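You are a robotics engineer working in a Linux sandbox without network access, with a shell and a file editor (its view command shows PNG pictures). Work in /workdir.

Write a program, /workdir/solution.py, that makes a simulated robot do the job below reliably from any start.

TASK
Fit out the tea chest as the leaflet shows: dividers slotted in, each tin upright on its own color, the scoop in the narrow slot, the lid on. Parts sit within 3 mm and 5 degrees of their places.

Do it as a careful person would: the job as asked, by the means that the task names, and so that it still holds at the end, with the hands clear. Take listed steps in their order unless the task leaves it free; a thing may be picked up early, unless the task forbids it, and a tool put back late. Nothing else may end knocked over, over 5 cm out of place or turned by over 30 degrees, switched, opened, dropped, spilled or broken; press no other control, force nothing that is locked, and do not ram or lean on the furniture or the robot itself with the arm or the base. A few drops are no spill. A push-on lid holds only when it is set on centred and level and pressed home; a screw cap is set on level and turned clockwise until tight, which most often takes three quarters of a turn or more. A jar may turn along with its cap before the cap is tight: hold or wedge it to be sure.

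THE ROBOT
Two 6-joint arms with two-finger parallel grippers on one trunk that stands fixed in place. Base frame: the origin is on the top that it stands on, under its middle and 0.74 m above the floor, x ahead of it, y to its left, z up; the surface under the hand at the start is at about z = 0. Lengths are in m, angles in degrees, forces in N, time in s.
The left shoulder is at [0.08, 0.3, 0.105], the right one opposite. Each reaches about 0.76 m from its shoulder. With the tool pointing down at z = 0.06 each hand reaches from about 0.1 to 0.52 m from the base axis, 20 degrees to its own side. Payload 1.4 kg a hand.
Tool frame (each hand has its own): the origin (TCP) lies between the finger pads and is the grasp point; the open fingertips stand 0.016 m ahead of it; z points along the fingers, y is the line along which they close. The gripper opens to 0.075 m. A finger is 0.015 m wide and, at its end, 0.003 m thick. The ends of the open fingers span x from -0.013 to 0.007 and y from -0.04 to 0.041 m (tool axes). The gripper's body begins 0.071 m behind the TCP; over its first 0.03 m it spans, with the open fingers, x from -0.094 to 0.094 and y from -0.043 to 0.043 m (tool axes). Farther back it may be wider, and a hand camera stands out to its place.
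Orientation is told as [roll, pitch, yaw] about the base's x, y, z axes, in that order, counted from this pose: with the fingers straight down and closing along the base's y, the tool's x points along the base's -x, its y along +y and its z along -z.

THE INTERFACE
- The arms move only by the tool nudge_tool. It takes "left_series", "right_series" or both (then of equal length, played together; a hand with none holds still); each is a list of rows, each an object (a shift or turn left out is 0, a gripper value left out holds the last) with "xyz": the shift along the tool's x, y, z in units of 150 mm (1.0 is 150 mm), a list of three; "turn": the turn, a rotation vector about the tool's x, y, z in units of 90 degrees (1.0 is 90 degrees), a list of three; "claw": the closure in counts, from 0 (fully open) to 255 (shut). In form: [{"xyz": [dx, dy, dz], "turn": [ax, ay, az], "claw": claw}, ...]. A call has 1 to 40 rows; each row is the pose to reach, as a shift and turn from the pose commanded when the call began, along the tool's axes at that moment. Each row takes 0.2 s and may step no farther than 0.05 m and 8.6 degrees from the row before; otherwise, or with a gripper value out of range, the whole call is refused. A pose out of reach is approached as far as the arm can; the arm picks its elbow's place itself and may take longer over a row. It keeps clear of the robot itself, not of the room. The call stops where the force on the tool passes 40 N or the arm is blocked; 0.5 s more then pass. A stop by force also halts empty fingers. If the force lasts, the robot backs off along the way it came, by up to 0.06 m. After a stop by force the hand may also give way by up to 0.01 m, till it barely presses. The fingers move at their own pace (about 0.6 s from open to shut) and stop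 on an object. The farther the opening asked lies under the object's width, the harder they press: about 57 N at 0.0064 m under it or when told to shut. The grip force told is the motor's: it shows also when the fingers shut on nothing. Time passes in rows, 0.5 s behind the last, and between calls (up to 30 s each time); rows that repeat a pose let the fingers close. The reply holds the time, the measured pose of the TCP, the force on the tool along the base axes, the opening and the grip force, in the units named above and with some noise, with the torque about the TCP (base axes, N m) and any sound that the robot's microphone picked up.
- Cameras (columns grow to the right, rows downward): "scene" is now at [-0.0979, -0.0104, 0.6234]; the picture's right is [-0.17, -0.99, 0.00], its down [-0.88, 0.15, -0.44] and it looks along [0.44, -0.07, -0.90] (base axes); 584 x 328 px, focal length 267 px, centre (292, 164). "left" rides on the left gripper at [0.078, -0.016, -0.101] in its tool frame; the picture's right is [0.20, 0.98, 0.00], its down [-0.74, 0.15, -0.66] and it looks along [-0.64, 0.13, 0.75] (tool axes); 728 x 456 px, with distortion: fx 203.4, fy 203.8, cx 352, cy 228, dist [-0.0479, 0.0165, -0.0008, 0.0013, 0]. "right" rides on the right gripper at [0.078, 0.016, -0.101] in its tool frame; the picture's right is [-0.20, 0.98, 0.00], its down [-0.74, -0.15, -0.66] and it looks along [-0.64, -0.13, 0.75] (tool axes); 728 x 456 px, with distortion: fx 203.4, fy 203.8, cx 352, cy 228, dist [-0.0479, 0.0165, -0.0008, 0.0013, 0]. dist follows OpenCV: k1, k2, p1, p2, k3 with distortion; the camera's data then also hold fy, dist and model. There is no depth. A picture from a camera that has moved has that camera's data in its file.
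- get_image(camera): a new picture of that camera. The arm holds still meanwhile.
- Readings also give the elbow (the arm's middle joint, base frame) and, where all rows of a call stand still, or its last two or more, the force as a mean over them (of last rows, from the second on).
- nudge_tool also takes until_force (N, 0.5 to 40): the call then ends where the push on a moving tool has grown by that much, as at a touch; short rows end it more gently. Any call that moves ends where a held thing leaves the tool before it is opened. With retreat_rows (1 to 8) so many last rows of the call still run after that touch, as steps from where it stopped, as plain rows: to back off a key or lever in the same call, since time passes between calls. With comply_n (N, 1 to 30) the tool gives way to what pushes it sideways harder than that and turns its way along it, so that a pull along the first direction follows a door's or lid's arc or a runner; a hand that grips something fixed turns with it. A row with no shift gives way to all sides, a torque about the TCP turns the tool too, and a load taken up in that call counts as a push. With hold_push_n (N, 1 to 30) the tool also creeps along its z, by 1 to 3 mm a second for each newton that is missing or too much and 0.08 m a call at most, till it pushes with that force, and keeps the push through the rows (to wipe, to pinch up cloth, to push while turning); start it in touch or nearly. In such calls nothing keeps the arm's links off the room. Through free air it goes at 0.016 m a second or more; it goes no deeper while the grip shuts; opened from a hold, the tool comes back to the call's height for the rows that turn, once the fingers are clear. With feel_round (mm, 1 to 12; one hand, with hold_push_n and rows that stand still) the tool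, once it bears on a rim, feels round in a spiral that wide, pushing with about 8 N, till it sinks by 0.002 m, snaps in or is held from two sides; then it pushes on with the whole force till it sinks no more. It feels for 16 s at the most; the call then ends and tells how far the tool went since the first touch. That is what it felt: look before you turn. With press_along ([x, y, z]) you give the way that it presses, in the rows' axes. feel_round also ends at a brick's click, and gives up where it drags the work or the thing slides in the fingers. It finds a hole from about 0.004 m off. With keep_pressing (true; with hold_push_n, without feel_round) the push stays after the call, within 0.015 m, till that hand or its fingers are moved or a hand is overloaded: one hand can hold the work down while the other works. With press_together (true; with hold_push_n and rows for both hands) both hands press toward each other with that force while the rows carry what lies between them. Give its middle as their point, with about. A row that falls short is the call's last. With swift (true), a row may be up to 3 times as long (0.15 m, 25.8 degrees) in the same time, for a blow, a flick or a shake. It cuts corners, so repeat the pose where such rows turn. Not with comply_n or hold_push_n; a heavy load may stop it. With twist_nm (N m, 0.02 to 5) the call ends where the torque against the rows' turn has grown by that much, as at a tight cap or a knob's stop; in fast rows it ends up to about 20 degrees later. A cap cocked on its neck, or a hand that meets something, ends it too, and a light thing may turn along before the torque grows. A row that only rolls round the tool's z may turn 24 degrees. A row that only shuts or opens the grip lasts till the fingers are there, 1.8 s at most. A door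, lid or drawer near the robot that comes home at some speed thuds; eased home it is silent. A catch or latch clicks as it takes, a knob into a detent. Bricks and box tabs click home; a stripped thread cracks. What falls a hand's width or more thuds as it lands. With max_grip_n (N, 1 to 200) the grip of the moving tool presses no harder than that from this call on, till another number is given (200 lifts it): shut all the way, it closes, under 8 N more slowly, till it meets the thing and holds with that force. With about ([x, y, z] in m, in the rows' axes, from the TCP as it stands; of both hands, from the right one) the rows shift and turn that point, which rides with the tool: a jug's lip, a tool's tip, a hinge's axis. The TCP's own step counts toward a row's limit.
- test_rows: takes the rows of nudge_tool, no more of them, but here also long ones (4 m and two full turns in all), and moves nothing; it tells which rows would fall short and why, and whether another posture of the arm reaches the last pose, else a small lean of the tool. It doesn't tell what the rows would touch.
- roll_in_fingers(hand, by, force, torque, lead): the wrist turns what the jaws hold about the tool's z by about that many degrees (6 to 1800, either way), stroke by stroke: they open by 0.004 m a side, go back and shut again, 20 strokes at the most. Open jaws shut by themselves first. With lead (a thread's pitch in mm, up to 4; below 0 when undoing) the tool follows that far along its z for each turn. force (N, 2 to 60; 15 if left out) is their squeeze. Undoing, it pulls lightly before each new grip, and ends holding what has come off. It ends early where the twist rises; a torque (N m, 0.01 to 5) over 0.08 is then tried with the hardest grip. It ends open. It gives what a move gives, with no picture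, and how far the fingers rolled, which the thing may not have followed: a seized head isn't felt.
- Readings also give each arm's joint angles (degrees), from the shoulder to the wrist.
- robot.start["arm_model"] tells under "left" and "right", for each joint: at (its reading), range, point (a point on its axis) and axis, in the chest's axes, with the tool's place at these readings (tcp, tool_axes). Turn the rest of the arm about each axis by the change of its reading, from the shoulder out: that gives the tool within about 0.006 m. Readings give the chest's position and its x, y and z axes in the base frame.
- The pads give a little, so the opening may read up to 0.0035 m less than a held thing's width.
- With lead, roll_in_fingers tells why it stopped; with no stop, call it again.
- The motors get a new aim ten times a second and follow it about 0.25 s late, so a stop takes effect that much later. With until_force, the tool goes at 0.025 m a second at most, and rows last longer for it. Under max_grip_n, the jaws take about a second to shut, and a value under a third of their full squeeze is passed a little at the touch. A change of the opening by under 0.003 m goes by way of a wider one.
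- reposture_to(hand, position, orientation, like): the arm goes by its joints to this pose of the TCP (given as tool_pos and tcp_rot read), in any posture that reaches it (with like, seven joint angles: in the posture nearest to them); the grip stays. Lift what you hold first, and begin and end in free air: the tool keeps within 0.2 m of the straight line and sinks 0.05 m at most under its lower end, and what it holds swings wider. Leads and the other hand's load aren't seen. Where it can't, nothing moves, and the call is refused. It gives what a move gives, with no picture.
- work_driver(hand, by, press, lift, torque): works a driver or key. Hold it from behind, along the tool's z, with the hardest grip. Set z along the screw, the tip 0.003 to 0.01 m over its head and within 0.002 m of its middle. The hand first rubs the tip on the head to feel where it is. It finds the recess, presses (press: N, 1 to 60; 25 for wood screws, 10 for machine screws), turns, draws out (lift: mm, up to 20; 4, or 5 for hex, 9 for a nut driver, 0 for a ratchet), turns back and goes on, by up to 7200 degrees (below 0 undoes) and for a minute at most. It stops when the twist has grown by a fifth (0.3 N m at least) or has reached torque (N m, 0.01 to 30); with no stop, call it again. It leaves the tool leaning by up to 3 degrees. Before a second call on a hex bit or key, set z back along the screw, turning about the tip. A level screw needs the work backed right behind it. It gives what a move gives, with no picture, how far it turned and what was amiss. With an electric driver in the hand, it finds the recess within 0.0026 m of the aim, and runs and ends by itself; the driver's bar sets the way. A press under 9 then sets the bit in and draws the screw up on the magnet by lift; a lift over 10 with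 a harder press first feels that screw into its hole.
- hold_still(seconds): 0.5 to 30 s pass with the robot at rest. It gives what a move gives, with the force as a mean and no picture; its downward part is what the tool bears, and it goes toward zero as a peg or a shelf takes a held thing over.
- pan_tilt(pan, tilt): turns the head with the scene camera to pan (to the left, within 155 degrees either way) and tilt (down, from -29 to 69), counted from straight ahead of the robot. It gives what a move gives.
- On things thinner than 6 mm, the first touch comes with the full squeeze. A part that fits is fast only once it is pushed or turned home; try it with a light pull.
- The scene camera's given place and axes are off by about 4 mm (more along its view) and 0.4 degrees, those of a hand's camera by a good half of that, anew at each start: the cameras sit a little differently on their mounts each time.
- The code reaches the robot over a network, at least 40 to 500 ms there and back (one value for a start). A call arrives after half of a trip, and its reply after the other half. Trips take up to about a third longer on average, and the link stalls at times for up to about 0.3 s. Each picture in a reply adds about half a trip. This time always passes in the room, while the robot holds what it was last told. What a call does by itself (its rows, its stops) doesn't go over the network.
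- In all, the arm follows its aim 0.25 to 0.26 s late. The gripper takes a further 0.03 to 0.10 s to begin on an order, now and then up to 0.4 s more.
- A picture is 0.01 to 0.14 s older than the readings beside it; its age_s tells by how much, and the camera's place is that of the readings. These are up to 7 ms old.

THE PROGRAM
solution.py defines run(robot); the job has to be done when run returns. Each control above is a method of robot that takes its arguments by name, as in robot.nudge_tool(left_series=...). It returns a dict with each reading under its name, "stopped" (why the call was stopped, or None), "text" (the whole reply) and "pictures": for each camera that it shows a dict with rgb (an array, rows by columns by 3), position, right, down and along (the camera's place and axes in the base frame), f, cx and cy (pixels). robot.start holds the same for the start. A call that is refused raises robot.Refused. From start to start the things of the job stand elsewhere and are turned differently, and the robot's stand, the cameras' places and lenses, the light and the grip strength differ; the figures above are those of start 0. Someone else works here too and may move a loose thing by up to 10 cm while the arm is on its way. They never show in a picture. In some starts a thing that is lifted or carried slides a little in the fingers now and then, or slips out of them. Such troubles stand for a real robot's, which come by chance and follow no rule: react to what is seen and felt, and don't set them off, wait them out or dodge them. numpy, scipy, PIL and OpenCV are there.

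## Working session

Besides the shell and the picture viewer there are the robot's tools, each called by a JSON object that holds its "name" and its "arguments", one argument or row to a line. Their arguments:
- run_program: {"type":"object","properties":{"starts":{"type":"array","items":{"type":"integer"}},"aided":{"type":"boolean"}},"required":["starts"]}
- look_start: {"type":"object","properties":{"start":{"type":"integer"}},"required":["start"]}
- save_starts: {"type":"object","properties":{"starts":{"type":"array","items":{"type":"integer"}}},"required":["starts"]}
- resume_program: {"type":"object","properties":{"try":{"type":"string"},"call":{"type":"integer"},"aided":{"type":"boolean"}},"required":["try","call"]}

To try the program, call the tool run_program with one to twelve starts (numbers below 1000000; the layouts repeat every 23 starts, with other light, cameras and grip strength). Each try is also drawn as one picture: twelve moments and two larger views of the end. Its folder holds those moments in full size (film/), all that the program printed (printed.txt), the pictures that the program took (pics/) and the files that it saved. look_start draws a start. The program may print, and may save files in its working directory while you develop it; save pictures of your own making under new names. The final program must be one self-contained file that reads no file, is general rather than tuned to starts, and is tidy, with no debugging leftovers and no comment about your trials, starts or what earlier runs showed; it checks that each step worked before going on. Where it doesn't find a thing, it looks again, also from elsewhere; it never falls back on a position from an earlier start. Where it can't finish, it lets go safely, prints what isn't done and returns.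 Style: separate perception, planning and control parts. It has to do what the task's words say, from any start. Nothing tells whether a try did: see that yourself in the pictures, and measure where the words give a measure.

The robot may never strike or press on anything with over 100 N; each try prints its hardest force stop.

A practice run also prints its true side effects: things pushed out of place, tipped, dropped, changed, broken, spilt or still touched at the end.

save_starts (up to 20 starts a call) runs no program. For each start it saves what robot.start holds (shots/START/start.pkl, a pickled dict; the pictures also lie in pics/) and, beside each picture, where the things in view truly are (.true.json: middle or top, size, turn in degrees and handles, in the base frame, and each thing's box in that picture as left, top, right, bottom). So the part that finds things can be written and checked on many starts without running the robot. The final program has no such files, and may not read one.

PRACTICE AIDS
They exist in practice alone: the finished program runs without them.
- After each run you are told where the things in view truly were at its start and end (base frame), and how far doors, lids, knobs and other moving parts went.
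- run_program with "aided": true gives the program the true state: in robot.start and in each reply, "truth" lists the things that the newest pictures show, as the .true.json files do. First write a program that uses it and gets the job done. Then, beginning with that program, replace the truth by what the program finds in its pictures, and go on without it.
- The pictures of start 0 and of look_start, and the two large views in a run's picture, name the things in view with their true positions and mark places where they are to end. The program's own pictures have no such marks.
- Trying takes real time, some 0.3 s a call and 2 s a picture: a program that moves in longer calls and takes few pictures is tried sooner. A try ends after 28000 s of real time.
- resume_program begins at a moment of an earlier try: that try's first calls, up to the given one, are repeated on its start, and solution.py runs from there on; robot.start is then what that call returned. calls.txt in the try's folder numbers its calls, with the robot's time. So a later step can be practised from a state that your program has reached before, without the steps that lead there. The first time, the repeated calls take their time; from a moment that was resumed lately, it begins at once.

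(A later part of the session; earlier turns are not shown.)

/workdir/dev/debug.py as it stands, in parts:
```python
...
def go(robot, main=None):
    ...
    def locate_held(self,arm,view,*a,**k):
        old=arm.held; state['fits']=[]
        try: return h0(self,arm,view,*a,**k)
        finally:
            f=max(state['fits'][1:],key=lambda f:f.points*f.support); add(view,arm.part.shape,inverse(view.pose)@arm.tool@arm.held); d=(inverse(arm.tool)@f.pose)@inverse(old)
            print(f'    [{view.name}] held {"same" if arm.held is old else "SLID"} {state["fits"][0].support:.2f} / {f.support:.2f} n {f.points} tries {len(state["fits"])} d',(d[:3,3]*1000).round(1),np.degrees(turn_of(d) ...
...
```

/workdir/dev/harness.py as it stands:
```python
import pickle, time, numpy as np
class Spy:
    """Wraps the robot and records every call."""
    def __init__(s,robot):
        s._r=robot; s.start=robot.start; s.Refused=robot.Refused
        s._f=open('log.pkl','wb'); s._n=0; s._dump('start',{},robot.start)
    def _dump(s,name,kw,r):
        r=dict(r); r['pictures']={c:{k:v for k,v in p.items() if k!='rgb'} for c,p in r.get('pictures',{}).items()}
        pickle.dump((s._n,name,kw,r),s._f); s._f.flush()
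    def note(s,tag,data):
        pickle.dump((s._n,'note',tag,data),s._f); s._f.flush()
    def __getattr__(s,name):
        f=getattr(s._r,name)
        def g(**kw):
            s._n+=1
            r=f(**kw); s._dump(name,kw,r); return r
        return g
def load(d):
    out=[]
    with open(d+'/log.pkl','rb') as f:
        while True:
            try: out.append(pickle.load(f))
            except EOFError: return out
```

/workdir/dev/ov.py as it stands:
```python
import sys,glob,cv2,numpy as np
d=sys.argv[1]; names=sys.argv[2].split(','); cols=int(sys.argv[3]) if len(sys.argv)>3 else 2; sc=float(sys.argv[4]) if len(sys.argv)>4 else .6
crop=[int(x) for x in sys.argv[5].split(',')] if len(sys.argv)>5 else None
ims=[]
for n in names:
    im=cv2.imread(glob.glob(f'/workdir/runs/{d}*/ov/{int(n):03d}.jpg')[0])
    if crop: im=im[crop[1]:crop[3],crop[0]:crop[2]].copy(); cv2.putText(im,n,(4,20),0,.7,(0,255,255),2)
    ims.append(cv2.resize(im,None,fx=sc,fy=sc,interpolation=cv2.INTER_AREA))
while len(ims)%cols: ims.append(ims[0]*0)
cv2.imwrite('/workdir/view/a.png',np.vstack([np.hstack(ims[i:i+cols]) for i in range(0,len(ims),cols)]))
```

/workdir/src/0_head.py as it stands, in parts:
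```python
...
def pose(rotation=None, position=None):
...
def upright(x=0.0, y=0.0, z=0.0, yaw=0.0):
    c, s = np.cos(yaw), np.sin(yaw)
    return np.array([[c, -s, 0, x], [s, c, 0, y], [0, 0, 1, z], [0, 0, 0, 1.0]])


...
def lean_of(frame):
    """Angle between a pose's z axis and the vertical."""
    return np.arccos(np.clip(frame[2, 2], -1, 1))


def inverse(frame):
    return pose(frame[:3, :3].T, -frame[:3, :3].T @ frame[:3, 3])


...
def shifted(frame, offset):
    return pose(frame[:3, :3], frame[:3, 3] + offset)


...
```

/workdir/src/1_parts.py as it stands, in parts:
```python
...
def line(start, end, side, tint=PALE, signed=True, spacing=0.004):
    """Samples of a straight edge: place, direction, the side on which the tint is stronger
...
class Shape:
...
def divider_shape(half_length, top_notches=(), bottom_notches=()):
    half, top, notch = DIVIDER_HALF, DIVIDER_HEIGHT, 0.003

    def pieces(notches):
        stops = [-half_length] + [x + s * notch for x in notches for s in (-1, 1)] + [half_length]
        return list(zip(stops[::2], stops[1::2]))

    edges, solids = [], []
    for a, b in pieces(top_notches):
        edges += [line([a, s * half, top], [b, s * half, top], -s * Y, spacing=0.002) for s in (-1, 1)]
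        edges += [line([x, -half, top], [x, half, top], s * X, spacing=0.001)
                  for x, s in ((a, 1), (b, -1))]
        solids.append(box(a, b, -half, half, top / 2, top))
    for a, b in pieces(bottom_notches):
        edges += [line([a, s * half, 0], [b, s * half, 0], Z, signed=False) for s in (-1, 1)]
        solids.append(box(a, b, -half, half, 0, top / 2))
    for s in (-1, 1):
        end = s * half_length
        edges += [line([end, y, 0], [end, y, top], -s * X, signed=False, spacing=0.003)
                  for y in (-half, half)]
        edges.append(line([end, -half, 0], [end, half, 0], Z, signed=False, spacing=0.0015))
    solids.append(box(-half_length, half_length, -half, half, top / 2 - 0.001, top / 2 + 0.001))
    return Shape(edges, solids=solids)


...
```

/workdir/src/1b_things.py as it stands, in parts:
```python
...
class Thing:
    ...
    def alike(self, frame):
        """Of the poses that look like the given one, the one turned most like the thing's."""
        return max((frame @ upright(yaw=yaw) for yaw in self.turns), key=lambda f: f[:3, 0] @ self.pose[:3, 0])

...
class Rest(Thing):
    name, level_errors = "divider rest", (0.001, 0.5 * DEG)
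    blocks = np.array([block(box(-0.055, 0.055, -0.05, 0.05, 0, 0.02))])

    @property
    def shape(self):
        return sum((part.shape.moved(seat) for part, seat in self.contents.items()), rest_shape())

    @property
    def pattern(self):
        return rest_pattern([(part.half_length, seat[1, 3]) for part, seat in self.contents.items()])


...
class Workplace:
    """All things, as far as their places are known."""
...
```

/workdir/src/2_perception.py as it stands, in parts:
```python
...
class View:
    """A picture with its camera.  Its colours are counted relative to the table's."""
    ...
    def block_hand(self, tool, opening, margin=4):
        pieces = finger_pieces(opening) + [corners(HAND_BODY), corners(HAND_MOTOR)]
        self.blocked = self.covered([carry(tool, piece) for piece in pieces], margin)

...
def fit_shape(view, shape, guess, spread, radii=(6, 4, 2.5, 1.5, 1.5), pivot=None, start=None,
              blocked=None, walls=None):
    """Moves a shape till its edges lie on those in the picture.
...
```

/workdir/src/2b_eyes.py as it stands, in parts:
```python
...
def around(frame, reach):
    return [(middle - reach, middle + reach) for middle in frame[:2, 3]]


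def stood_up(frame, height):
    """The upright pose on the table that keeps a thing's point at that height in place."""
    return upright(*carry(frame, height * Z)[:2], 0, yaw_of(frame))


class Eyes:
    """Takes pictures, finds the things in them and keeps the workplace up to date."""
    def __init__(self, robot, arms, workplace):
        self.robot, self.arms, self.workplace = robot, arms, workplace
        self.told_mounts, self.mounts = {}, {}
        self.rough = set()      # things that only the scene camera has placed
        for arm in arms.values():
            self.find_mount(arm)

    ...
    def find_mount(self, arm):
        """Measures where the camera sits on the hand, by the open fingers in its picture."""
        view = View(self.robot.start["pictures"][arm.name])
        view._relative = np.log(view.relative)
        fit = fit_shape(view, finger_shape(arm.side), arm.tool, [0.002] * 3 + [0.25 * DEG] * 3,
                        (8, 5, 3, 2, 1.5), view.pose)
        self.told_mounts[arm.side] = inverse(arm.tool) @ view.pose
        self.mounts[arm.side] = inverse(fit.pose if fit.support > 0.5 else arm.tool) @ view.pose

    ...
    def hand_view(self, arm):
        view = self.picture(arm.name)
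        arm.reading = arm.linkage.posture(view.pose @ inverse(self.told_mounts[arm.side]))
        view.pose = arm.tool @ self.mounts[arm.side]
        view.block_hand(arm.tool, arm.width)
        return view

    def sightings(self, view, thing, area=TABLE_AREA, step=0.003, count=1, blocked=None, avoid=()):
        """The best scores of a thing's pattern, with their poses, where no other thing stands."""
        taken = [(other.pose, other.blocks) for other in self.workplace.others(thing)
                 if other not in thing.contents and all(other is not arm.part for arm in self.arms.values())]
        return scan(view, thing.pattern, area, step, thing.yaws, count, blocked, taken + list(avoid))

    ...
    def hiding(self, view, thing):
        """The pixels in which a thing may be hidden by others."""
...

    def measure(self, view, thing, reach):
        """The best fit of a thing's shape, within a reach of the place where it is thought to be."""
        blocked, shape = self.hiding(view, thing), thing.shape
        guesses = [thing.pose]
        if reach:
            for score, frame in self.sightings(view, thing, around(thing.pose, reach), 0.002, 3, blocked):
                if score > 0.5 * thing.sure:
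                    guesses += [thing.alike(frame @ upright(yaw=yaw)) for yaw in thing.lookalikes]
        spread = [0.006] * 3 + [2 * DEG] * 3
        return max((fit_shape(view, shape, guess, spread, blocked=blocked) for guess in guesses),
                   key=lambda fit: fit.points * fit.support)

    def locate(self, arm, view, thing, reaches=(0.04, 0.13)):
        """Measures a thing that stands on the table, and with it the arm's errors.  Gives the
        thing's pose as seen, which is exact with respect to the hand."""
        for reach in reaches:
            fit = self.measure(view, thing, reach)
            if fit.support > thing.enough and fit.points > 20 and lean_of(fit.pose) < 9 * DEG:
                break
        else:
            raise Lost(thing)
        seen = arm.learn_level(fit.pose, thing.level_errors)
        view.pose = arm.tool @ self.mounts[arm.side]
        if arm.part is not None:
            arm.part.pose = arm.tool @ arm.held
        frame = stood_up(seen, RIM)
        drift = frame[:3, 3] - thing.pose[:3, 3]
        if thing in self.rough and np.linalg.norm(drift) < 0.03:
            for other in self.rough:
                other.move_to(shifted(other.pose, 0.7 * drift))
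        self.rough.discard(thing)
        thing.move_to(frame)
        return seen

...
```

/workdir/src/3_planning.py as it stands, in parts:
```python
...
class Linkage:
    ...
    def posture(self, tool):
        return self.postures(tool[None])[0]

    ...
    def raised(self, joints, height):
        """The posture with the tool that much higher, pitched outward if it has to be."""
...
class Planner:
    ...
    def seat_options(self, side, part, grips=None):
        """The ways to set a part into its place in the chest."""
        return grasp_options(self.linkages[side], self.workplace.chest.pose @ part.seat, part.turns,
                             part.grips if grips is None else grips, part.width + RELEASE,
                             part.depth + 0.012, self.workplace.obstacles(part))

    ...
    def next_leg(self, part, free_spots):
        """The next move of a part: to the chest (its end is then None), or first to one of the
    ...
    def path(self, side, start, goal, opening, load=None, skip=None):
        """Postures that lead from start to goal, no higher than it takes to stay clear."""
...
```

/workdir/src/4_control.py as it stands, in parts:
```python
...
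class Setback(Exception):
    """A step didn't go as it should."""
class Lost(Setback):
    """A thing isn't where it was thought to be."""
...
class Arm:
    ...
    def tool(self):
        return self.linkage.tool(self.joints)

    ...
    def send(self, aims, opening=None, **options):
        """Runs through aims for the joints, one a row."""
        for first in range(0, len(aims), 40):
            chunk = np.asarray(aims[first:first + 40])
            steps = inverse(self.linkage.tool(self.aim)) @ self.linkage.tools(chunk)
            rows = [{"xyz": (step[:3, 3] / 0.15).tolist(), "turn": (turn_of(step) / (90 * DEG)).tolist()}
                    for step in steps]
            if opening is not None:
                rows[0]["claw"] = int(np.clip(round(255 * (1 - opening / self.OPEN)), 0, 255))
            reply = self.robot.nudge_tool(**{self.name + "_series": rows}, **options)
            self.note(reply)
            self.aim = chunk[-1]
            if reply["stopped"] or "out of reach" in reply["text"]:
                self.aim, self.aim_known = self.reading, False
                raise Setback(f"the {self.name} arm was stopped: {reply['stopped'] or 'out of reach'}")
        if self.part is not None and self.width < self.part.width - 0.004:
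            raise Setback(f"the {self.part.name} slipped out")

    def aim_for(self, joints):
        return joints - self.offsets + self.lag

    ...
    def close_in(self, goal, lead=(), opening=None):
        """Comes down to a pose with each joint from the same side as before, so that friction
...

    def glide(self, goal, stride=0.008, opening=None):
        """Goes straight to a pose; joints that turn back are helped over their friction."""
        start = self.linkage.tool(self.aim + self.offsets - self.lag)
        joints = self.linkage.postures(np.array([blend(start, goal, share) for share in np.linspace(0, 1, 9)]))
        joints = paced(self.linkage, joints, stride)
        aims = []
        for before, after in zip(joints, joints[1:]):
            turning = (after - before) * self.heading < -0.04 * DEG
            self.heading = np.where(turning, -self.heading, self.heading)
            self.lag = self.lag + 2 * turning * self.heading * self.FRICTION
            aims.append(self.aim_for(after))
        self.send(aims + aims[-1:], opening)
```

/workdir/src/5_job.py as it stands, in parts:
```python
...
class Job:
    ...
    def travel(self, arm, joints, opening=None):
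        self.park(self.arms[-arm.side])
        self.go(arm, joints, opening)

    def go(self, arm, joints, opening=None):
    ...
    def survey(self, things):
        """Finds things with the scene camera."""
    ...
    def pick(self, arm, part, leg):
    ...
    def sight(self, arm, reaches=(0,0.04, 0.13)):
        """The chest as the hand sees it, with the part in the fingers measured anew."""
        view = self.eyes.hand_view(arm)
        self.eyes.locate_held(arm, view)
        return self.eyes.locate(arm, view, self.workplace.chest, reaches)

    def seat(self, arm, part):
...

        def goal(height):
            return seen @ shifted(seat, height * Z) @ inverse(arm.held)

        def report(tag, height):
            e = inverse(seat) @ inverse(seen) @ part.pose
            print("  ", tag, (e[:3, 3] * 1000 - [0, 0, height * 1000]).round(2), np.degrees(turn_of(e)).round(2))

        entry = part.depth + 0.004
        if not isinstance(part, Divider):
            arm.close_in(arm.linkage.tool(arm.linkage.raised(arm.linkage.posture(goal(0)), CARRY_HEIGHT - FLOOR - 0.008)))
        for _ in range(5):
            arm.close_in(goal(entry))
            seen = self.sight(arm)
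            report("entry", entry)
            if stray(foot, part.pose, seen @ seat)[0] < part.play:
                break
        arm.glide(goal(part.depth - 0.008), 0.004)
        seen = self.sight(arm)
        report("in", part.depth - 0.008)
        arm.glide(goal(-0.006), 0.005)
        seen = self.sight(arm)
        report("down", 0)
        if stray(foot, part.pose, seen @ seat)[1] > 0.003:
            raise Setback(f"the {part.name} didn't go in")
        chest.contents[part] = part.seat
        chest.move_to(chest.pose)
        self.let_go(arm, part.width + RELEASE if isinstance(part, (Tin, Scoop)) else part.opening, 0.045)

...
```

View /workdir/view/a.png

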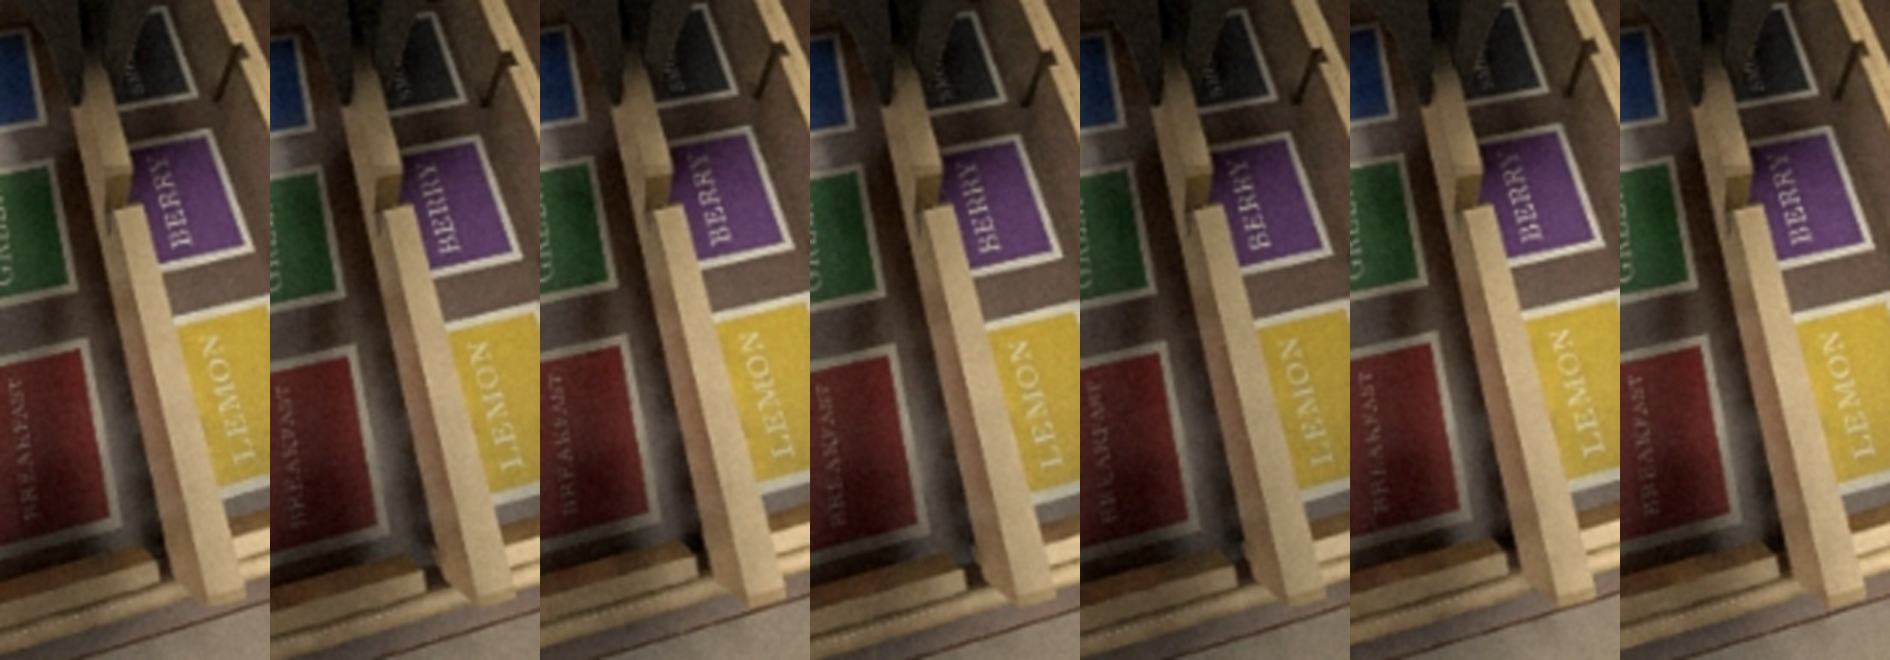

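```bash
cd /workdir && python - <<'E'
s=open('src/1_parts.py').read()
a=s.index("    edges, solids = [], []\n    for a, b in pieces(top_notches)"); b=s.index("    solids.append(box(-half_length, half_length, -half, half, top / 2 - 0.001")
s=s[:a]+'''    edges, solids = [], []
    for a, b in pieces(top_notches):
        edges += [line([a, s * half, top], [b, s * half, top], -s * Y, spacing=0.002) for s in (-1, 1)]
        edges += [line([x, -half, top], [x, half, top], s * X) for x, s in ((a, 1), (b, -1))]
        solids.append(box(a, b, -half, half, top / 2, top))
    for a, b in pieces(bottom_notches):
        edges += [line([a, s * half, 0], [b, s * half, 0], Z, signed=False) for s in (-1, 1)]
        solids.append(box(a, b, -half, half, 0, top / 2))
'''+s[b:]
open('src/1_parts.py','w').write(s)
s=open('src/2b_eyes.py').read()
s=s.replace('''        self.told_mounts, self.mounts = {}, {}
''','''        self.mounts = {}
''').replace('''        self.told_mounts[arm.side] = inverse(arm.tool) @ view.pose
''','').replace('''        arm.reading = arm.linkage.posture(view.pose @ inverse(self.told_mounts[arm.side]))
''','')
a=s.index("    def measure("); b=s.index("        seen = arm.learn_level")
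s=s[:a]+'''    def measure(self, view, thing, reach):
        """The best fit of a thing's shape, within a reach of the place where it is thought to be."""
        blocked, shape, spread = self.hiding(view, thing), thing.shape, [0.006] * 3 + [2 * DEG] * 3
        guesses = [thing.pose]
        if reach:
            for score, frame in self.sightings(view, thing, around(thing.pose, reach), 0.002, 5, blocked):
                if score > 0.5 * thing.sure:
                    guesses += [thing.alike(frame @ upright(yaw=yaw)) for yaw in thing.lookalikes]
        return max((fit_shape(view, shape, guess, spread, blocked=blocked) for guess in guesses), key=merit)

    def locate(self, arm, view, thing, reaches=(0.04, 0.13)):
        """Measures a thing that stands on the table, and with it the arm's errors.  Gives the
        thing's pose as seen, which is exact with respect to the hand."""
        fit = Fit(thing.pose, 0, 0)
        for reach in reaches:
            fit = max(fit, self.measure(view, thing, reach), key=merit)
            if fit.support > 0.72:
                break
        if fit.support < thing.enough or fit.points < 20 or lean_of(fit.pose) > 9 * DEG:
            raise Lost(thing)
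'''+s[b:]
s=s.replace("key=lambda fit: fit.points * fit.support","key=merit")
s=s.replace('''def stood_up(''','''def merit(fit):
    return fit.points * fit.support ** 2


def stood_up(''')
open('src/2b_eyes.py','w').write(s)
s=open('src/1b_things.py').read()
s=s.replace('''name, level_errors = "divider rest", (0.001, 0.5 * DEG)''','''name, yaws, level_errors = "divider rest", np.radians(range(0, 360, 2)), (0.001, 0.5 * DEG)''')
open('src/1b_things.py','w').write(s)
s=open('dev/debug.py').read()
s=s.replace("    last={}\n",'''    last={}
    hv0=Eyes.hand_view
    def hand_view(self,arm):
        v=hv0(self,arm); rs=[o.robot for o in (self,*self.arms.values())]
        for o in (self,*self.arms.values()): o.robot=None
        pickle.dump((self,arm.side,{k:x for k,x in v.pic.items() if k!='rgb'}),open(f'ov/{v.name}.pkl','wb'))
        for o in (self,*self.arms.values()): o.robot=spy
        return v
    Eyes.hand_view=hand_view
''').replace("key=lambda f:f.points*f.support","key=merit")
open('dev/debug.py','w').write(s)
s=open('dev/lib.py').read()
s+='''
def replay(run,n):
    """eyes, arm, view as they were when hand picture n was taken"""
    d=glob.glob(f'/workdir/runs/{run}*')[0]
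    eyes,side,p=pickle.load(open(f'{d}/ov/{n:03d}.pkl','rb')); arm=eyes.arms[side]
    p['rgb']=cv2.imread(glob.glob(f'{d}/pics/{n:03d}_*.png')[0])[:,:,::-1].copy()
    for a,b in zip(eyes.workplace.parts,Workplace().parts):
        for k,x in b.__dict__.items():
            if k not in('pose','contents'): setattr(a,k,x)
    v=View(p); v.pic=p; v.cam=arm.name; v.name=f'{run}:{n}'; v.pose=arm.tool@eyes.mounts[side]; v.block_hand(arm.tool,arm.width)
    return eyes,arm,v
'''
open('dev/lib.py','w').write(s)
s=open('src/4_control.py').read()
a=s.index("            if reply[\"stopped\"]"); b=s.index("        if self.part is not None and self.width")
s=s[:a]+'''            if reply["stopped"] or "out of reach" in reply["text"]:
                self.aim, self.aim_known = self.reading, "is now the measured" in reply["text"]
                self.lag = np.zeros(6)
                if "until_force" not in options or not reply["stopped"]:
                    raise Setback(f"the {self.name} arm was stopped: {reply['stopped'] or 'out of reach'}")
                print("   touch:", reply["stopped"])
                break
'''+s[b:]
s=s.replace("def glide(self, goal, stride=0.008, opening=None):","def glide(self, goal, stride=0.008, opening=None, **options):").replace("self.send(aims + aims[-1:], opening)","self.send(aims + aims[-1:], opening, **options)")
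open('src/4_control.py','w').write(s)
s=open('src/5_job.py').read()
s=s.replace("arm.glide(goal(-0.006), 0.005)","arm.glide(goal(-0.006), 0.005, until_force=15)")
s=s.replace("        entry = part.depth + 0.004","        entry = part.depth + 0.005")
open('src/5_job.py','w').write(s)
E
cat > solution.py <<'E'
import sys; sys.path.insert(0,'/workdir/dev')
import debug
def run(robot): debug.go(robot)
E
cat > dev/p.sh <<'E'
#!/bin/bash
# compact print of runs: p.sh PREFIX [grep -v pattern]
for d in /workdir/runs/$1*; do echo "== $d"; grep -Ev "${2:-^    \[.*(r0 sup 0\.[789]|held same)}" $d/printed.txt | cut -c1-170; done
E
chmod +x dev/p.sh
```

```text
(no output)
```

{"name": "run_program", "arguments": {
  "starts": [3],
  "aided": true
}}

```text
start 3: the program ran to its end; ended at 73 s after 35 calls; force stops 0; side effects: tc long is still touched; picture: runs/013_start3/film.png
truly, at the start (base frame, m): tea chest middle [0.232, -0.177, 0.023], turned 107.0 degrees; long divider middle [0.225, -0.432, 0.027], turned -124.0 degrees; short divider middle [0.195, -0.412, 0.027], turned -124.0 degrees; short divider middle [0.165, -0.391, 0.027], turned -124.0 degrees; red tea tin middle [0.424, -0.193, 0.03], turned 46.0 degrees; green tea tin middle [0.439, -0.111, 0.03], turned -178.0 degrees; blue tea tin middle [0.267, 0.0, 0.03], turned 43.0 degrees; yellow tea tin middle [0.418, 0.175, 0.03], turned 69.0 degrees; purple tea tin middle [0.372, 0.091, 0.03], turned 124.0 degrees; black tea tin middle [0.189, -0.019, 0.03], turned 175.0 degrees; tea scoop middle [0.092, 0.088, 0.009], turned 2.0 degrees; tea chest lid middle [0.439, -0.53, 0.032], turned -151.0 degrees; large tier middle [0.42, 0.32, 0.017], turned -90.0 degrees; small tier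 middle [0.255, 0.31, 0.017], turned -90.0 degrees; divider rest middle [0.195, -0.412, 0.01], turned -124.0 degrees; crown middle [0.275, 0.415, 0.011], turned -90.0 degrees
truly, at the end (base frame, m): tea chest middle [0.232, -0.177, 0.023], turned 107.0 degrees; long divider middle [0.212, -0.189, 0.046], turned -73.0 degrees; short divider middle [0.2, -0.414, 0.027], turned -124.0 degrees; short divider middle [0.17, -0.394, 0.027], turned -124.0 degrees; red tea tin middle [0.424, -0.193, 0.03], turned 46.0 degrees; green tea tin middle [0.439, -0.111, 0.03], turned -178.0 degrees; blue tea tin middle [0.267, 0.0, 0.03], turned 43.0 degrees; yellow tea tin middle [0.418, 0.175, 0.03], turned 69.0 degrees; purple tea tin middle [0.372, 0.091, 0.03], turned 124.0 degrees; black tea tin middle [0.189, -0.019, 0.03], turned 175.0 degrees; tea scoop middle [0.092, 0.088, 0.009], turned 2.0 degrees; tea chest lid middle [0.439, -0.53, 0.032], turned -151.0 degrees; divider rest middle [0.2, -0.414, 0.01], turned -124.0 degrees; leaflet middle [0.619, -0.18, 0.133], turned -90.0 degrees
 0.2]
  width 0.0043
    [018] divider rest r0 sup 0.77 n 339 d [ 0.1  0.1 -0.1] [-0.4  0.3 -0.4]
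  held vs plan [-0.05 -0.21 -0.43] [-0.33 -0.16 -0.21]
  seat cost 0.11383360225501649
    [021] held same 0.91 / 0.91 n 80 tries 2 d [-0.3  0.   0.1] [-0.  -0.8  0. ]
    [021] chest r0.04 sup 0.86 n 875 d [-3.7  4.9 -2.6] [ 0.8 -0.4 -5.5]
    [023] held same 0.91 / 0.93 n 81 tries 2 d [ 0.5  0.1 -1.2] [-0.  -1.6  0.1]
    [023] chest r0 sup 0.88 n 837 d [ 0.4  0.  -0.1] [ 0.2 -0.1 -0.1]
   entry [ 0.22 -0.39 -0.08] [ 0.03 -0.05 -0.06]
    [025] held same 0.92 / 0.95 n 83 tries 2 d [-0.2  0.  -0.2] [-0.  -1.1  0. ]
    [025] chest r0 sup 0.88 n 843 d [ 0.4  0.  -0.3] [ 0.1 -0.   0.1]
   entry [-0.57  0.48 -0.18] [0.03 0.14 0.17]
    [027] held same 0.90 / 0.95 n 83 tries 2 d [-0.2  0.  -0.1] [-0.  -1.1  0. ]
    [027] chest r0 sup 0.89 n 846 d [-0.6 -0.1 -0.2] [ 0.   0.  -0.1]
   entry [-0.43 -0.53  1.22] [ 0.01 -0.01 -0.11]
    [029] held same 0.90 / 0.95 n 83 tries 2 d [ 0.2  0.1 -0.8] [-0.  -1.5  0.1]
    [029] chest r0 sup 0.88 n 838 d [0.3 0.  0.1] [-0.1 -0.   0.1]
   entry [ 0.65 -0.19 -0.8 ] [ 0.16 -0.03 -0.15]
    [031] held same 0.90 / 0.92 n 80 tries 2 d [ 0.7  0.1 -0.8] [-0.  -1.5  0.1]
    [031] chest r0 sup 0.88 n 842 d [0.3 0.2 0.2] [ 0.  -0.1 -0. ]
   entry [-0.13  0.9   0.09] [ 0.1  -0.09 -0.02]
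    [033] held SLID 0.66 / 0.95 n 77 tries 13 d [-2.4  0.1 -1. ] [-0.  2.  0.]
    [033] chest r0 sup 0.93 n 812 d [-0.7  0.3 -0.3] [ 0.2 -0.  -0.3]
   in [ 3.01 -0.84  0.62] [-0.24 -3.49 -0.01]
   touch: stopped in row 6 (right hand): the force on the tool changed by as much as was asked; the commanded pose now lies on the row's line, as far along as the tool got
    [035] held SLID 0.11 / 0.93 n 76 tries 13 d [ 0.6  0.  -1.5] [ 0.  10.9  0. ]
    [035] chest r0 sup 0.90 n 771 d [-0.2 -0.5 -0.2] [0.2 0.  0.1]
   down [ 9.05 -0.72 20.17] [ -0.47 -12.7   -0.04]
Traceback (most recent call last):
  File "/workdir/dev/debug.py", line 51, in go
    try: (main or lib.run)(spy)
         ~~~~~~~~~~~~~~~~~^^^^^
  File "/workdir/src/5_job.py", line 202, in run
    Job(robot).run()
    ~~~~~~~~~~~~~~^^
  File "/workdir/src/5_job.py", line 196, in run
    self.fit_in(part)
    ~~~~~~~~~~~^^^^^^
  File "/workdir/src/5_job.py", line 189, in fit_in
    return self.seat(arm, part)
           ~~~~~~~~~^^^^^^^^^^^
  File "/workdir/src/5_job.py", line 176, in seat
    raise Setback(f"the {part.name} didn't go in")
lib.Setback: the long divider didn't go in
real time 50
```

```bash
cd /workdir && dev/p.sh 013 | head -90
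```

```text
== /workdir/runs/013_start3
{'chest': 1.08, 'lid': 1.09, 'divider rest': 0.94, 'blue tin': 0.93, 'green tin': 0.95, 'red tin': 0.91, 'black tin': 0.82, 'purple tin': 0.92, 'yellow tin': 0.88, 'scoop
long divider right 
    [012] divider rest r0.04 sup 0.77 n 417 d [-12.2   3.2   3.1] [-1.6  2.  -4.7]
    [014] divider rest r0 sup 0.22 n 123 d [ 2.6 -0.7  4.1] [-3.7  1.1  0.1]
    [014] divider rest r0.04 sup 0.77 n 401 d [ 2.3 -9.   0.1] [-1.1 -0.5 -0.1]
  at grip [0.7 0.2]
  width 0.0043
  held vs plan [-0.05 -0.21 -0.43] [-0.33 -0.16 -0.21]
  seat cost 0.11383360225501649
    [021] chest r0.04 sup 0.86 n 875 d [-3.7  4.9 -2.6] [ 0.8 -0.4 -5.5]
   entry [ 0.22 -0.39 -0.08] [ 0.03 -0.05 -0.06]
   entry [-0.57  0.48 -0.18] [0.03 0.14 0.17]
   entry [-0.43 -0.53  1.22] [ 0.01 -0.01 -0.11]
   entry [ 0.65 -0.19 -0.8 ] [ 0.16 -0.03 -0.15]
   entry [-0.13  0.9   0.09] [ 0.1  -0.09 -0.02]
    [033] held SLID 0.66 / 0.95 n 77 tries 13 d [-2.4  0.1 -1. ] [-0.  2.  0.]
   in [ 3.01 -0.84  0.62] [-0.24 -3.49 -0.01]
   touch: stopped in row 6 (right hand): the force on the tool changed by as much as was asked; the commanded pose now lies on the row's line, as far along as the tool go
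    [035] held SLID 0.11 / 0.93 n 76 tries 13 d [ 0.6  0.  -1.5] [ 0.  10.9  0. ]
   down [ 9.05 -0.72 20.17] [ -0.47 -12.7   -0.04]
Traceback (most recent call last):
  File "/workdir/dev/debug.py", line 51, in go
    try: (main or lib.run)(spy)
         ~~~~~~~~~~~~~~~~~^^^^^
  File "/workdir/src/5_job.py", line 202, in run
    Job(robot).run()
    ~~~~~~~~~~~~~~^^
  File "/workdir/src/5_job.py", line 196, in run
    self.fit_in(part)
    ~~~~~~~~~~~^^^^^^
  File "/workdir/src/5_job.py", line 189, in fit_in
    return self.seat(arm, part)
           ~~~~~~~~~^^^^^^^^^^^
  File "/workdir/src/5_job.py", line 176, in seat
    raise Setback(f"the {part.name} didn't go in")
lib.Setback: the long divider didn't go in
real time 50
```

```bash
cd /workdir && cat > solution.py <<'E'
import sys; sys.path.insert(0,'/workdir/dev')
import debug
from lib import *
def main(robot):
    j=Job(robot); w=j.workplace
    j.survey([w.chest, w.lid, w.rest, *w.tins, w.scoop])
    part=w.parts[0]; leg=j.planner.next_leg(part,lambda:[]); arm=j.arms[leg.side]
    j.pick(arm,part,leg)
    grasp=j.planner.seat_options(arm.side, part, inverse(arm.held)[None])[0]
    seat=inverse(w.chest.pose) @ grasp.tool @ arm.held
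    j.travel(arm, arm.linkage.raised(arm.linkage.posture(grasp.tool), CARRY_HEIGHT - FLOOR))
    seen=j.sight(arm,(0.04,0.13))
    h=0.052
    goal=seen@shifted(seat,h*Z)@inverse(arm.held); arm.close_in(goal)
    def look():
        v=j.eyes.hand_view(arm); f=j.eyes.measure(v,w.chest,0); return inverse(f.pose)@arm.tool
    T0=look(); R0=arm.tool; C=w.chest.pose[:3,:3]; A0=arm.linkage.tool(arm.aim); q0=arm.aim
    for ax in (1,0):
        for d in (0.7,1.4,2.1,1.4,.7,0,-.7,-1.4,-2.1,-1.4,-.7,0):
            aim=arm.linkage.posture(shifted(A0,C[:,ax]*d/1000)); arm.send([aim,aim]); T=look()
            print('>>',ax,d,'read',(C.T@(arm.tool[:3,3]-R0[:3,3])*1000).round(2),'true',((T[:3,3]-T0[:3,3])*1000).round(2),'dq',np.degrees(aim-q0).round(2),'lag',np.degrees(aim-arm.reading).round(2))
def run(robot): debug.go(robot,main)
E
python dev/ov.py 013 12,14,18,35 2 .55
```

```text
(no output)
```

{"name": "run_program", "arguments": {
  "starts": [3]
}}

```text
start 3: the program ran to its end; ended at 94 s after 71 calls; force stops 0; side effects: tc long is still touched; picture: runs/014_start3/film.png
truly, at the start (base frame, m): tea chest middle [0.232, -0.177, 0.023], turned 107.0 degrees; long divider middle [0.225, -0.432, 0.027], turned -124.0 degrees; short divider middle [0.195, -0.412, 0.027], turned -124.0 degrees; short divider middle [0.165, -0.391, 0.027], turned -124.0 degrees; red tea tin middle [0.424, -0.193, 0.03], turned 46.0 degrees; green tea tin middle [0.439, -0.111, 0.03], turned -178.0 degrees; blue tea tin middle [0.267, 0.0, 0.03], turned 43.0 degrees; yellow tea tin middle [0.418, 0.175, 0.03], turned 69.0 degrees; purple tea tin middle [0.372, 0.091, 0.03], turned 124.0 degrees; black tea tin middle [0.189, -0.019, 0.03], turned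 175.0 degrees; tea scoop middle [0.092, 0.088, 0.009], turned 2.0 degrees; tea chest lid middle [0.439, -0.53, 0.032], turned -151.0 degrees; large tier middle [0.42, 0.32, 0.017], turned -90.0 degrees; small tier middle [0.255, 0.31, 0.017], turned -90.0 degrees; divider rest middle [0.195, -0.412, 0.01], turned -124.0 degrees; crown middle [0.275, 0.415, 0.011], turned -90.0 degrees
truly, at the end (base frame, m): tea chest middle [0.232, -0.177, 0.023], turned 107.0 degrees; long divider middle [0.211, -0.183, 0.078], turned -73.0 degrees; short divider middle [0.199, -0.414, 0.027], turned -124.0 degrees; short divider middle [0.169, -0.394, 0.027], turned -124.0 degrees; red tea tin middle [0.424, -0.193, 0.03], turned 46.0 degrees; green tea tin middle [0.439, -0.111, 0.03], turned -178.0 degrees; blue tea tin middle [0.267, 0.0, 0.03], turned 43.0 degrees; yellow tea tin middle [0.418, 0.175, 0.03], turned 69.0 degrees; purple tea tin middle [0.372, 0.091, 0.03], turned 124.0 degrees; black tea tin middle [0.189, -0.019, 0.03], turned 175.0 degrees; tea scoop middle [0.092, 0.088, 0.009], turned 2.0 degrees; tea chest lid middle [0.439, -0.53, 0.032], turned -151.0 degrees; divider rest middle [0.199, -0.414, 0.01], turned -124.0 degrees; leaflet middle [0.619, -0.18, 0.133], turned -90.0 degrees
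d [ 0.5  0.3 -0.6] [ 0.3 -0.2  0.1]
>> 0 0.7 read [ 0.85 -0.49 -0.49] true [ 0.44 -0.4  -0.49] dq [ 0.16  0.08 -0.07 -0.02 -0.01  0.16] lag [ 0.1  -0.15  0.   -0.23  0.52  0.36]
    [051] chest r0 sup 0.79 n 710 d [ 0.5  0.3 -0.6] [ 0.3 -0.2  0.1]
>> 0 1.4 read [ 0.85 -0.49 -0.49] true [ 0.44 -0.39 -0.5 ] dq [ 0.32  0.17 -0.13 -0.05 -0.01  0.32] lag [ 0.26 -0.07 -0.06 -0.25  0.51  0.52]
    [053] chest r0 sup 0.80 n 724 d [ 0.5  0.5 -0.5] [ 0.3 -0.2  0. ]
>> 0 2.1 read [ 2.   -0.62  0.03] true [ 1.61 -0.67 -0.02] dq [ 0.48  0.25 -0.2  -0.07 -0.02  0.48] lag [ 0.19  0.02  0.01 -0.27  0.54  0.56]
    [055] chest r0 sup 0.81 n 733 d [-0.1  0.2 -0.6] [ 0.3 -0.2 -0.1]
>> 0 1.4 read [ 1.48 -0.93  0.04] true [ 1.63 -0.71  0.03] dq [ 0.32  0.17 -0.13 -0.05 -0.01  0.32] lag [ 0.2  -0.08  0.08 -0.24  0.54  0.46]
    [057] chest r0 sup 0.81 n 728 d [-0.1  0.2 -0.6] [ 0.3 -0.2 -0.1]
>> 0 0.7 read [ 1.48 -0.93  0.04] true [ 1.63 -0.7   0.02] dq [ 0.16  0.08 -0.07 -0.02 -0.01  0.16] lag [ 0.04 -0.16  0.15 -0.22  0.55  0.31]
    [059] chest r0 sup 0.79 n 713 d [-0.7 -0.2 -0.6] [ 0.3 -0.2 -0.3]
>> 0 0 read [ 0.7  -0.98 -0.06] true [ 1.38 -0.42 -0.08] dq [-0. -0.  0. -0. -0. -0.] lag [ 0.09 -0.19  0.15 -0.19  0.55  0.15]
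    [061] chest r0 sup 0.80 n 723 d [-0.6 -0.1 -0.6] [ 0.3 -0.2 -0.3]
>> 0 -0.7 read [ 0.62 -0.86 -0.16] true [ 1.3  -0.37 -0.13] dq [-0.16 -0.08  0.06  0.02  0.01 -0.16] lag [-0.08 -0.25  0.17 -0.14  0.56 -0.01]
    [063] chest r0 sup 0.78 n 708 d [-0.8 -0.  -0.6] [ 0.3 -0.2 -0.2]
>> 0 -1.4 read [-0.77 -0.37 -0.36] true [ 0.07  0.1  -0.33] dq [-0.32 -0.17  0.13  0.05  0.01 -0.32] lag [ 0.02 -0.1   0.01 -0.13  0.56 -0.12]
    [065] chest r0 sup 0.79 n 712 d [-0.7 -0.1 -0.6] [ 0.3 -0.2 -0.2]
>> 0 -2.1 read [-0.77 -0.37 -0.36] true [-0.03  0.13 -0.37] dq [-0.48 -0.25  0.19  0.07  0.02 -0.48] lag [-0.14 -0.19  0.08 -0.1   0.57 -0.28]
    [067] chest r0 sup 0.79 n 710 d [-0.7 -0.  -0.5] [ 0.3 -0.2 -0.2]
>> 0 -1.4 read [-0.85 -0.25 -0.36] true [-0.11  0.2  -0.42] dq [-0.32 -0.17  0.13  0.05  0.01 -0.32] lag [ 0.02 -0.07 -0.01 -0.14  0.56 -0.12]
    [069] chest r0 sup 0.79 n 710 d [-0.6 -0.1 -0.6] [ 0.3 -0.3 -0.2]
>> 0 -0.7 read [-0.85 -0.25 -0.46] true [-0.14  0.24 -0.46] dq [-0.16 -0.08  0.06  0.02  0.01 -0.16] lag [ 0.18  0.01 -0.1  -0.14  0.56  0.05]
    [071] chest r0 sup 0.79 n 707 d [ 0.2  0.3 -0.5] [ 0.3 -0.2  0. ]
>> 0 0 read [-0.11  0.02 -0.36] true [-0.14  0.19 -0.42] dq [-0. -0.  0. -0. -0. -0.] lag [ 0.12  0.09 -0.14 -0.18  0.55  0.18]
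real time 88
```

```bash
cd /workdir && grep ">>" runs/014*/printed.txt
```

```text
>> 1 0.7 read [-0.07  0.54 -0.  ] true [-0.18  0.46 -0.01] dq [ 0.1  -0.14  0.1   0.03 -0.    0.1 ] lag [ 0.11 -0.11  0.08 -0.44  0.56  0.57]
>> 1 1.4 read [-0.03  1.05 -0.28] true [-0.17  1.08 -0.13] dq [ 0.21 -0.27  0.21  0.06 -0.01  0.21] lag [ 0.09 -0.08 -0.01 -0.3   0.51  0.55]
>> 1 2.1 read [-0.11  1.58 -0.41] true [-0.16  1.63 -0.23] dq [ 0.31 -0.41  0.31  0.08 -0.01  0.31] lag [ 0.18 -0.18  0.04 -0.33  0.56  0.64]
>> 1 1.4 read [-0.01  1.56 -0.21] true [-0.17  1.68 -0.29] dq [ 0.21 -0.27  0.21  0.06 -0.01  0.21] lag [ 0.06 -0.06 -0.01 -0.4   0.56  0.52]
>> 1 0.7 read [-0.17  1.39 -0.31] true [-0.14  1.67 -0.32] dq [ 0.1  -0.14  0.1   0.03 -0.    0.1 ] lag [ 0.03  0.05 -0.11 -0.4   0.57  0.39]
>> 1 0 read [-0.97  0.82 -0.48] true [-0.16  1.55 -0.34] dq [-0. -0.  0. -0. -0. -0.] lag [ 0.16  0.22 -0.28 -0.31  0.52  0.32]
>> 1 -0.7 read [-0.57  0.73 -0.81] true [-0.03  1.31 -0.69] dq [-0.1   0.14 -0.1  -0.03  0.   -0.1 ] lag [ 0.03  0.2  -0.34 -0.31  0.58  0.19]
>> 1 -1.4 read [-0.49 -0.54 -0.71] true [ 0.16  0.19 -0.61] dq [-0.2   0.27 -0.21 -0.06  0.01 -0.2 ] lag [ 0.11  0.06 -0.21 -0.3   0.58  0.07]
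>> 1 -2.1 read [-0.63 -1.04 -1.11] true [ 0.   -0.25 -0.94] dq [-0.31  0.41 -0.31 -0.08  0.01 -0.31] lag [ 0.12  0.09 -0.33 -0.21  0.58 -0.02]
>> 1 -1.4 read [-0.05 -1.35 -0.49] true [ 0.3  -0.79 -0.43] dq [-0.2   0.27 -0.21 -0.06  0.01 -0.2 ] lag [ 0.08 -0.06 -0.06 -0.24  0.53  0.05]
>> 1 -0.7 read [-0.28 -1.41 -0.49] true [ 0.32 -0.86 -0.38] dq [-0.1   0.14 -0.1  -0.03  0.   -0.1 ] lag [ 0.24 -0.18  0.03 -0.22  0.52  0.2 ]
>> 1 0 read [-0.03 -0.84 -0.58] true [ 0.14 -0.55 -0.44] dq [-0. -0.  0. -0. -0. -0.] lag [ 0.26 -0.18  0.02 -0.16  0.6   0.33]
>> 0 0.7 read [ 0.85 -0.49 -0.49] true [ 0.44 -0.4  -0.49] dq [ 0.16  0.08 -0.07 -0.02 -0.01  0.16] lag [ 0.1  -0.15  0.   -0.23  0.52  0.36]
>> 0 1.4 read [ 0.85 -0.49 -0.49] true [ 0.44 -0.39 -0.5 ] dq [ 0.32  0.17 -0.13 -0.05 -0.01  0.32] lag [ 0.26 -0.07 -0.06 -0.25  0.51  0.52]
>> 0 2.1 read [ 2.   -0.62  0.03] true [ 1.61 -0.67 -0.02] dq [ 0.48  0.25 -0.2  -0.07 -0.02  0.48] lag [ 0.19  0.02  0.01 -0.27  0.54  0.56]
>> 0 1.4 read [ 1.48 -0.93  0.04] true [ 1.63 -0.71  0.03] dq [ 0.32  0.17 -0.13 -0.05 -0.01  0.32] lag [ 0.2  -0.08  0.08 -0.24  0.54  0.46]
>> 0 0.7 read [ 1.48 -0.93  0.04] true [ 1.63 -0.7   0.02] dq [ 0.16  0.08 -0.07 -0.02 -0.01  0.16] lag [ 0.04 -0.16  0.15 -0.22  0.55  0.31]
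>> 0 0 read [ 0.7  -0.98 -0.06] true [ 1.38 -0.42 -0.08] dq [-0. -0.  0. -0. -0. -0.] lag [ 0.09 -0.19  0.15 -0.19  0.55  0.15]
>> 0 -0.7 read [ 0.62 -0.86 -0.16] true [ 1.3  -0.37 -0.13] dq [-0.16 -0.08  0.06  0.02  0.01 -0.16] lag [-0.08 -0.25  0.17 -0.14  0.56 -0.01]
>> 0 -1.4 read [-0.77 -0.37 -0.36] true [ 0.07  0.1  -0.33] dq [-0.32 -0.17  0.13  0.05  0.01 -0.32] lag [ 0.02 -0.1   0.01 -0.13  0.56 -0.12]
>> 0 -2.1 read [-0.77 -0.37 -0.36] true [-0.03  0.13 -0.37] dq [-0.48 -0.25  0.19  0.07  0.02 -0.48] lag [-0.14 -0.19  0.08 -0.1   0.57 -0.28]
>> 0 -1.4 read [-0.85 -0.25 -0.36] true [-0.11  0.2  -0.42] dq [-0.32 -0.17  0.13  0.05  0.01 -0.32] lag [ 0.02 -0.07 -0.01 -0.14  0.56 -0.12]
>> 0 -0.7 read [-0.85 -0.25 -0.46] true [-0.14  0.24 -0.46] dq [-0.16 -0.08  0.06  0.02  0.01 -0.16] lag [ 0.18  0.01 -0.1  -0.14  0.56  0.05]
>> 0 0 read [-0.11  0.02 -0.36] true [-0.14  0.19 -0.42] dq [-0. -0.  0. -0. -0. -0.] lag [ 0.12  0.09 -0.14 -0.18  0.55  0.18]
```

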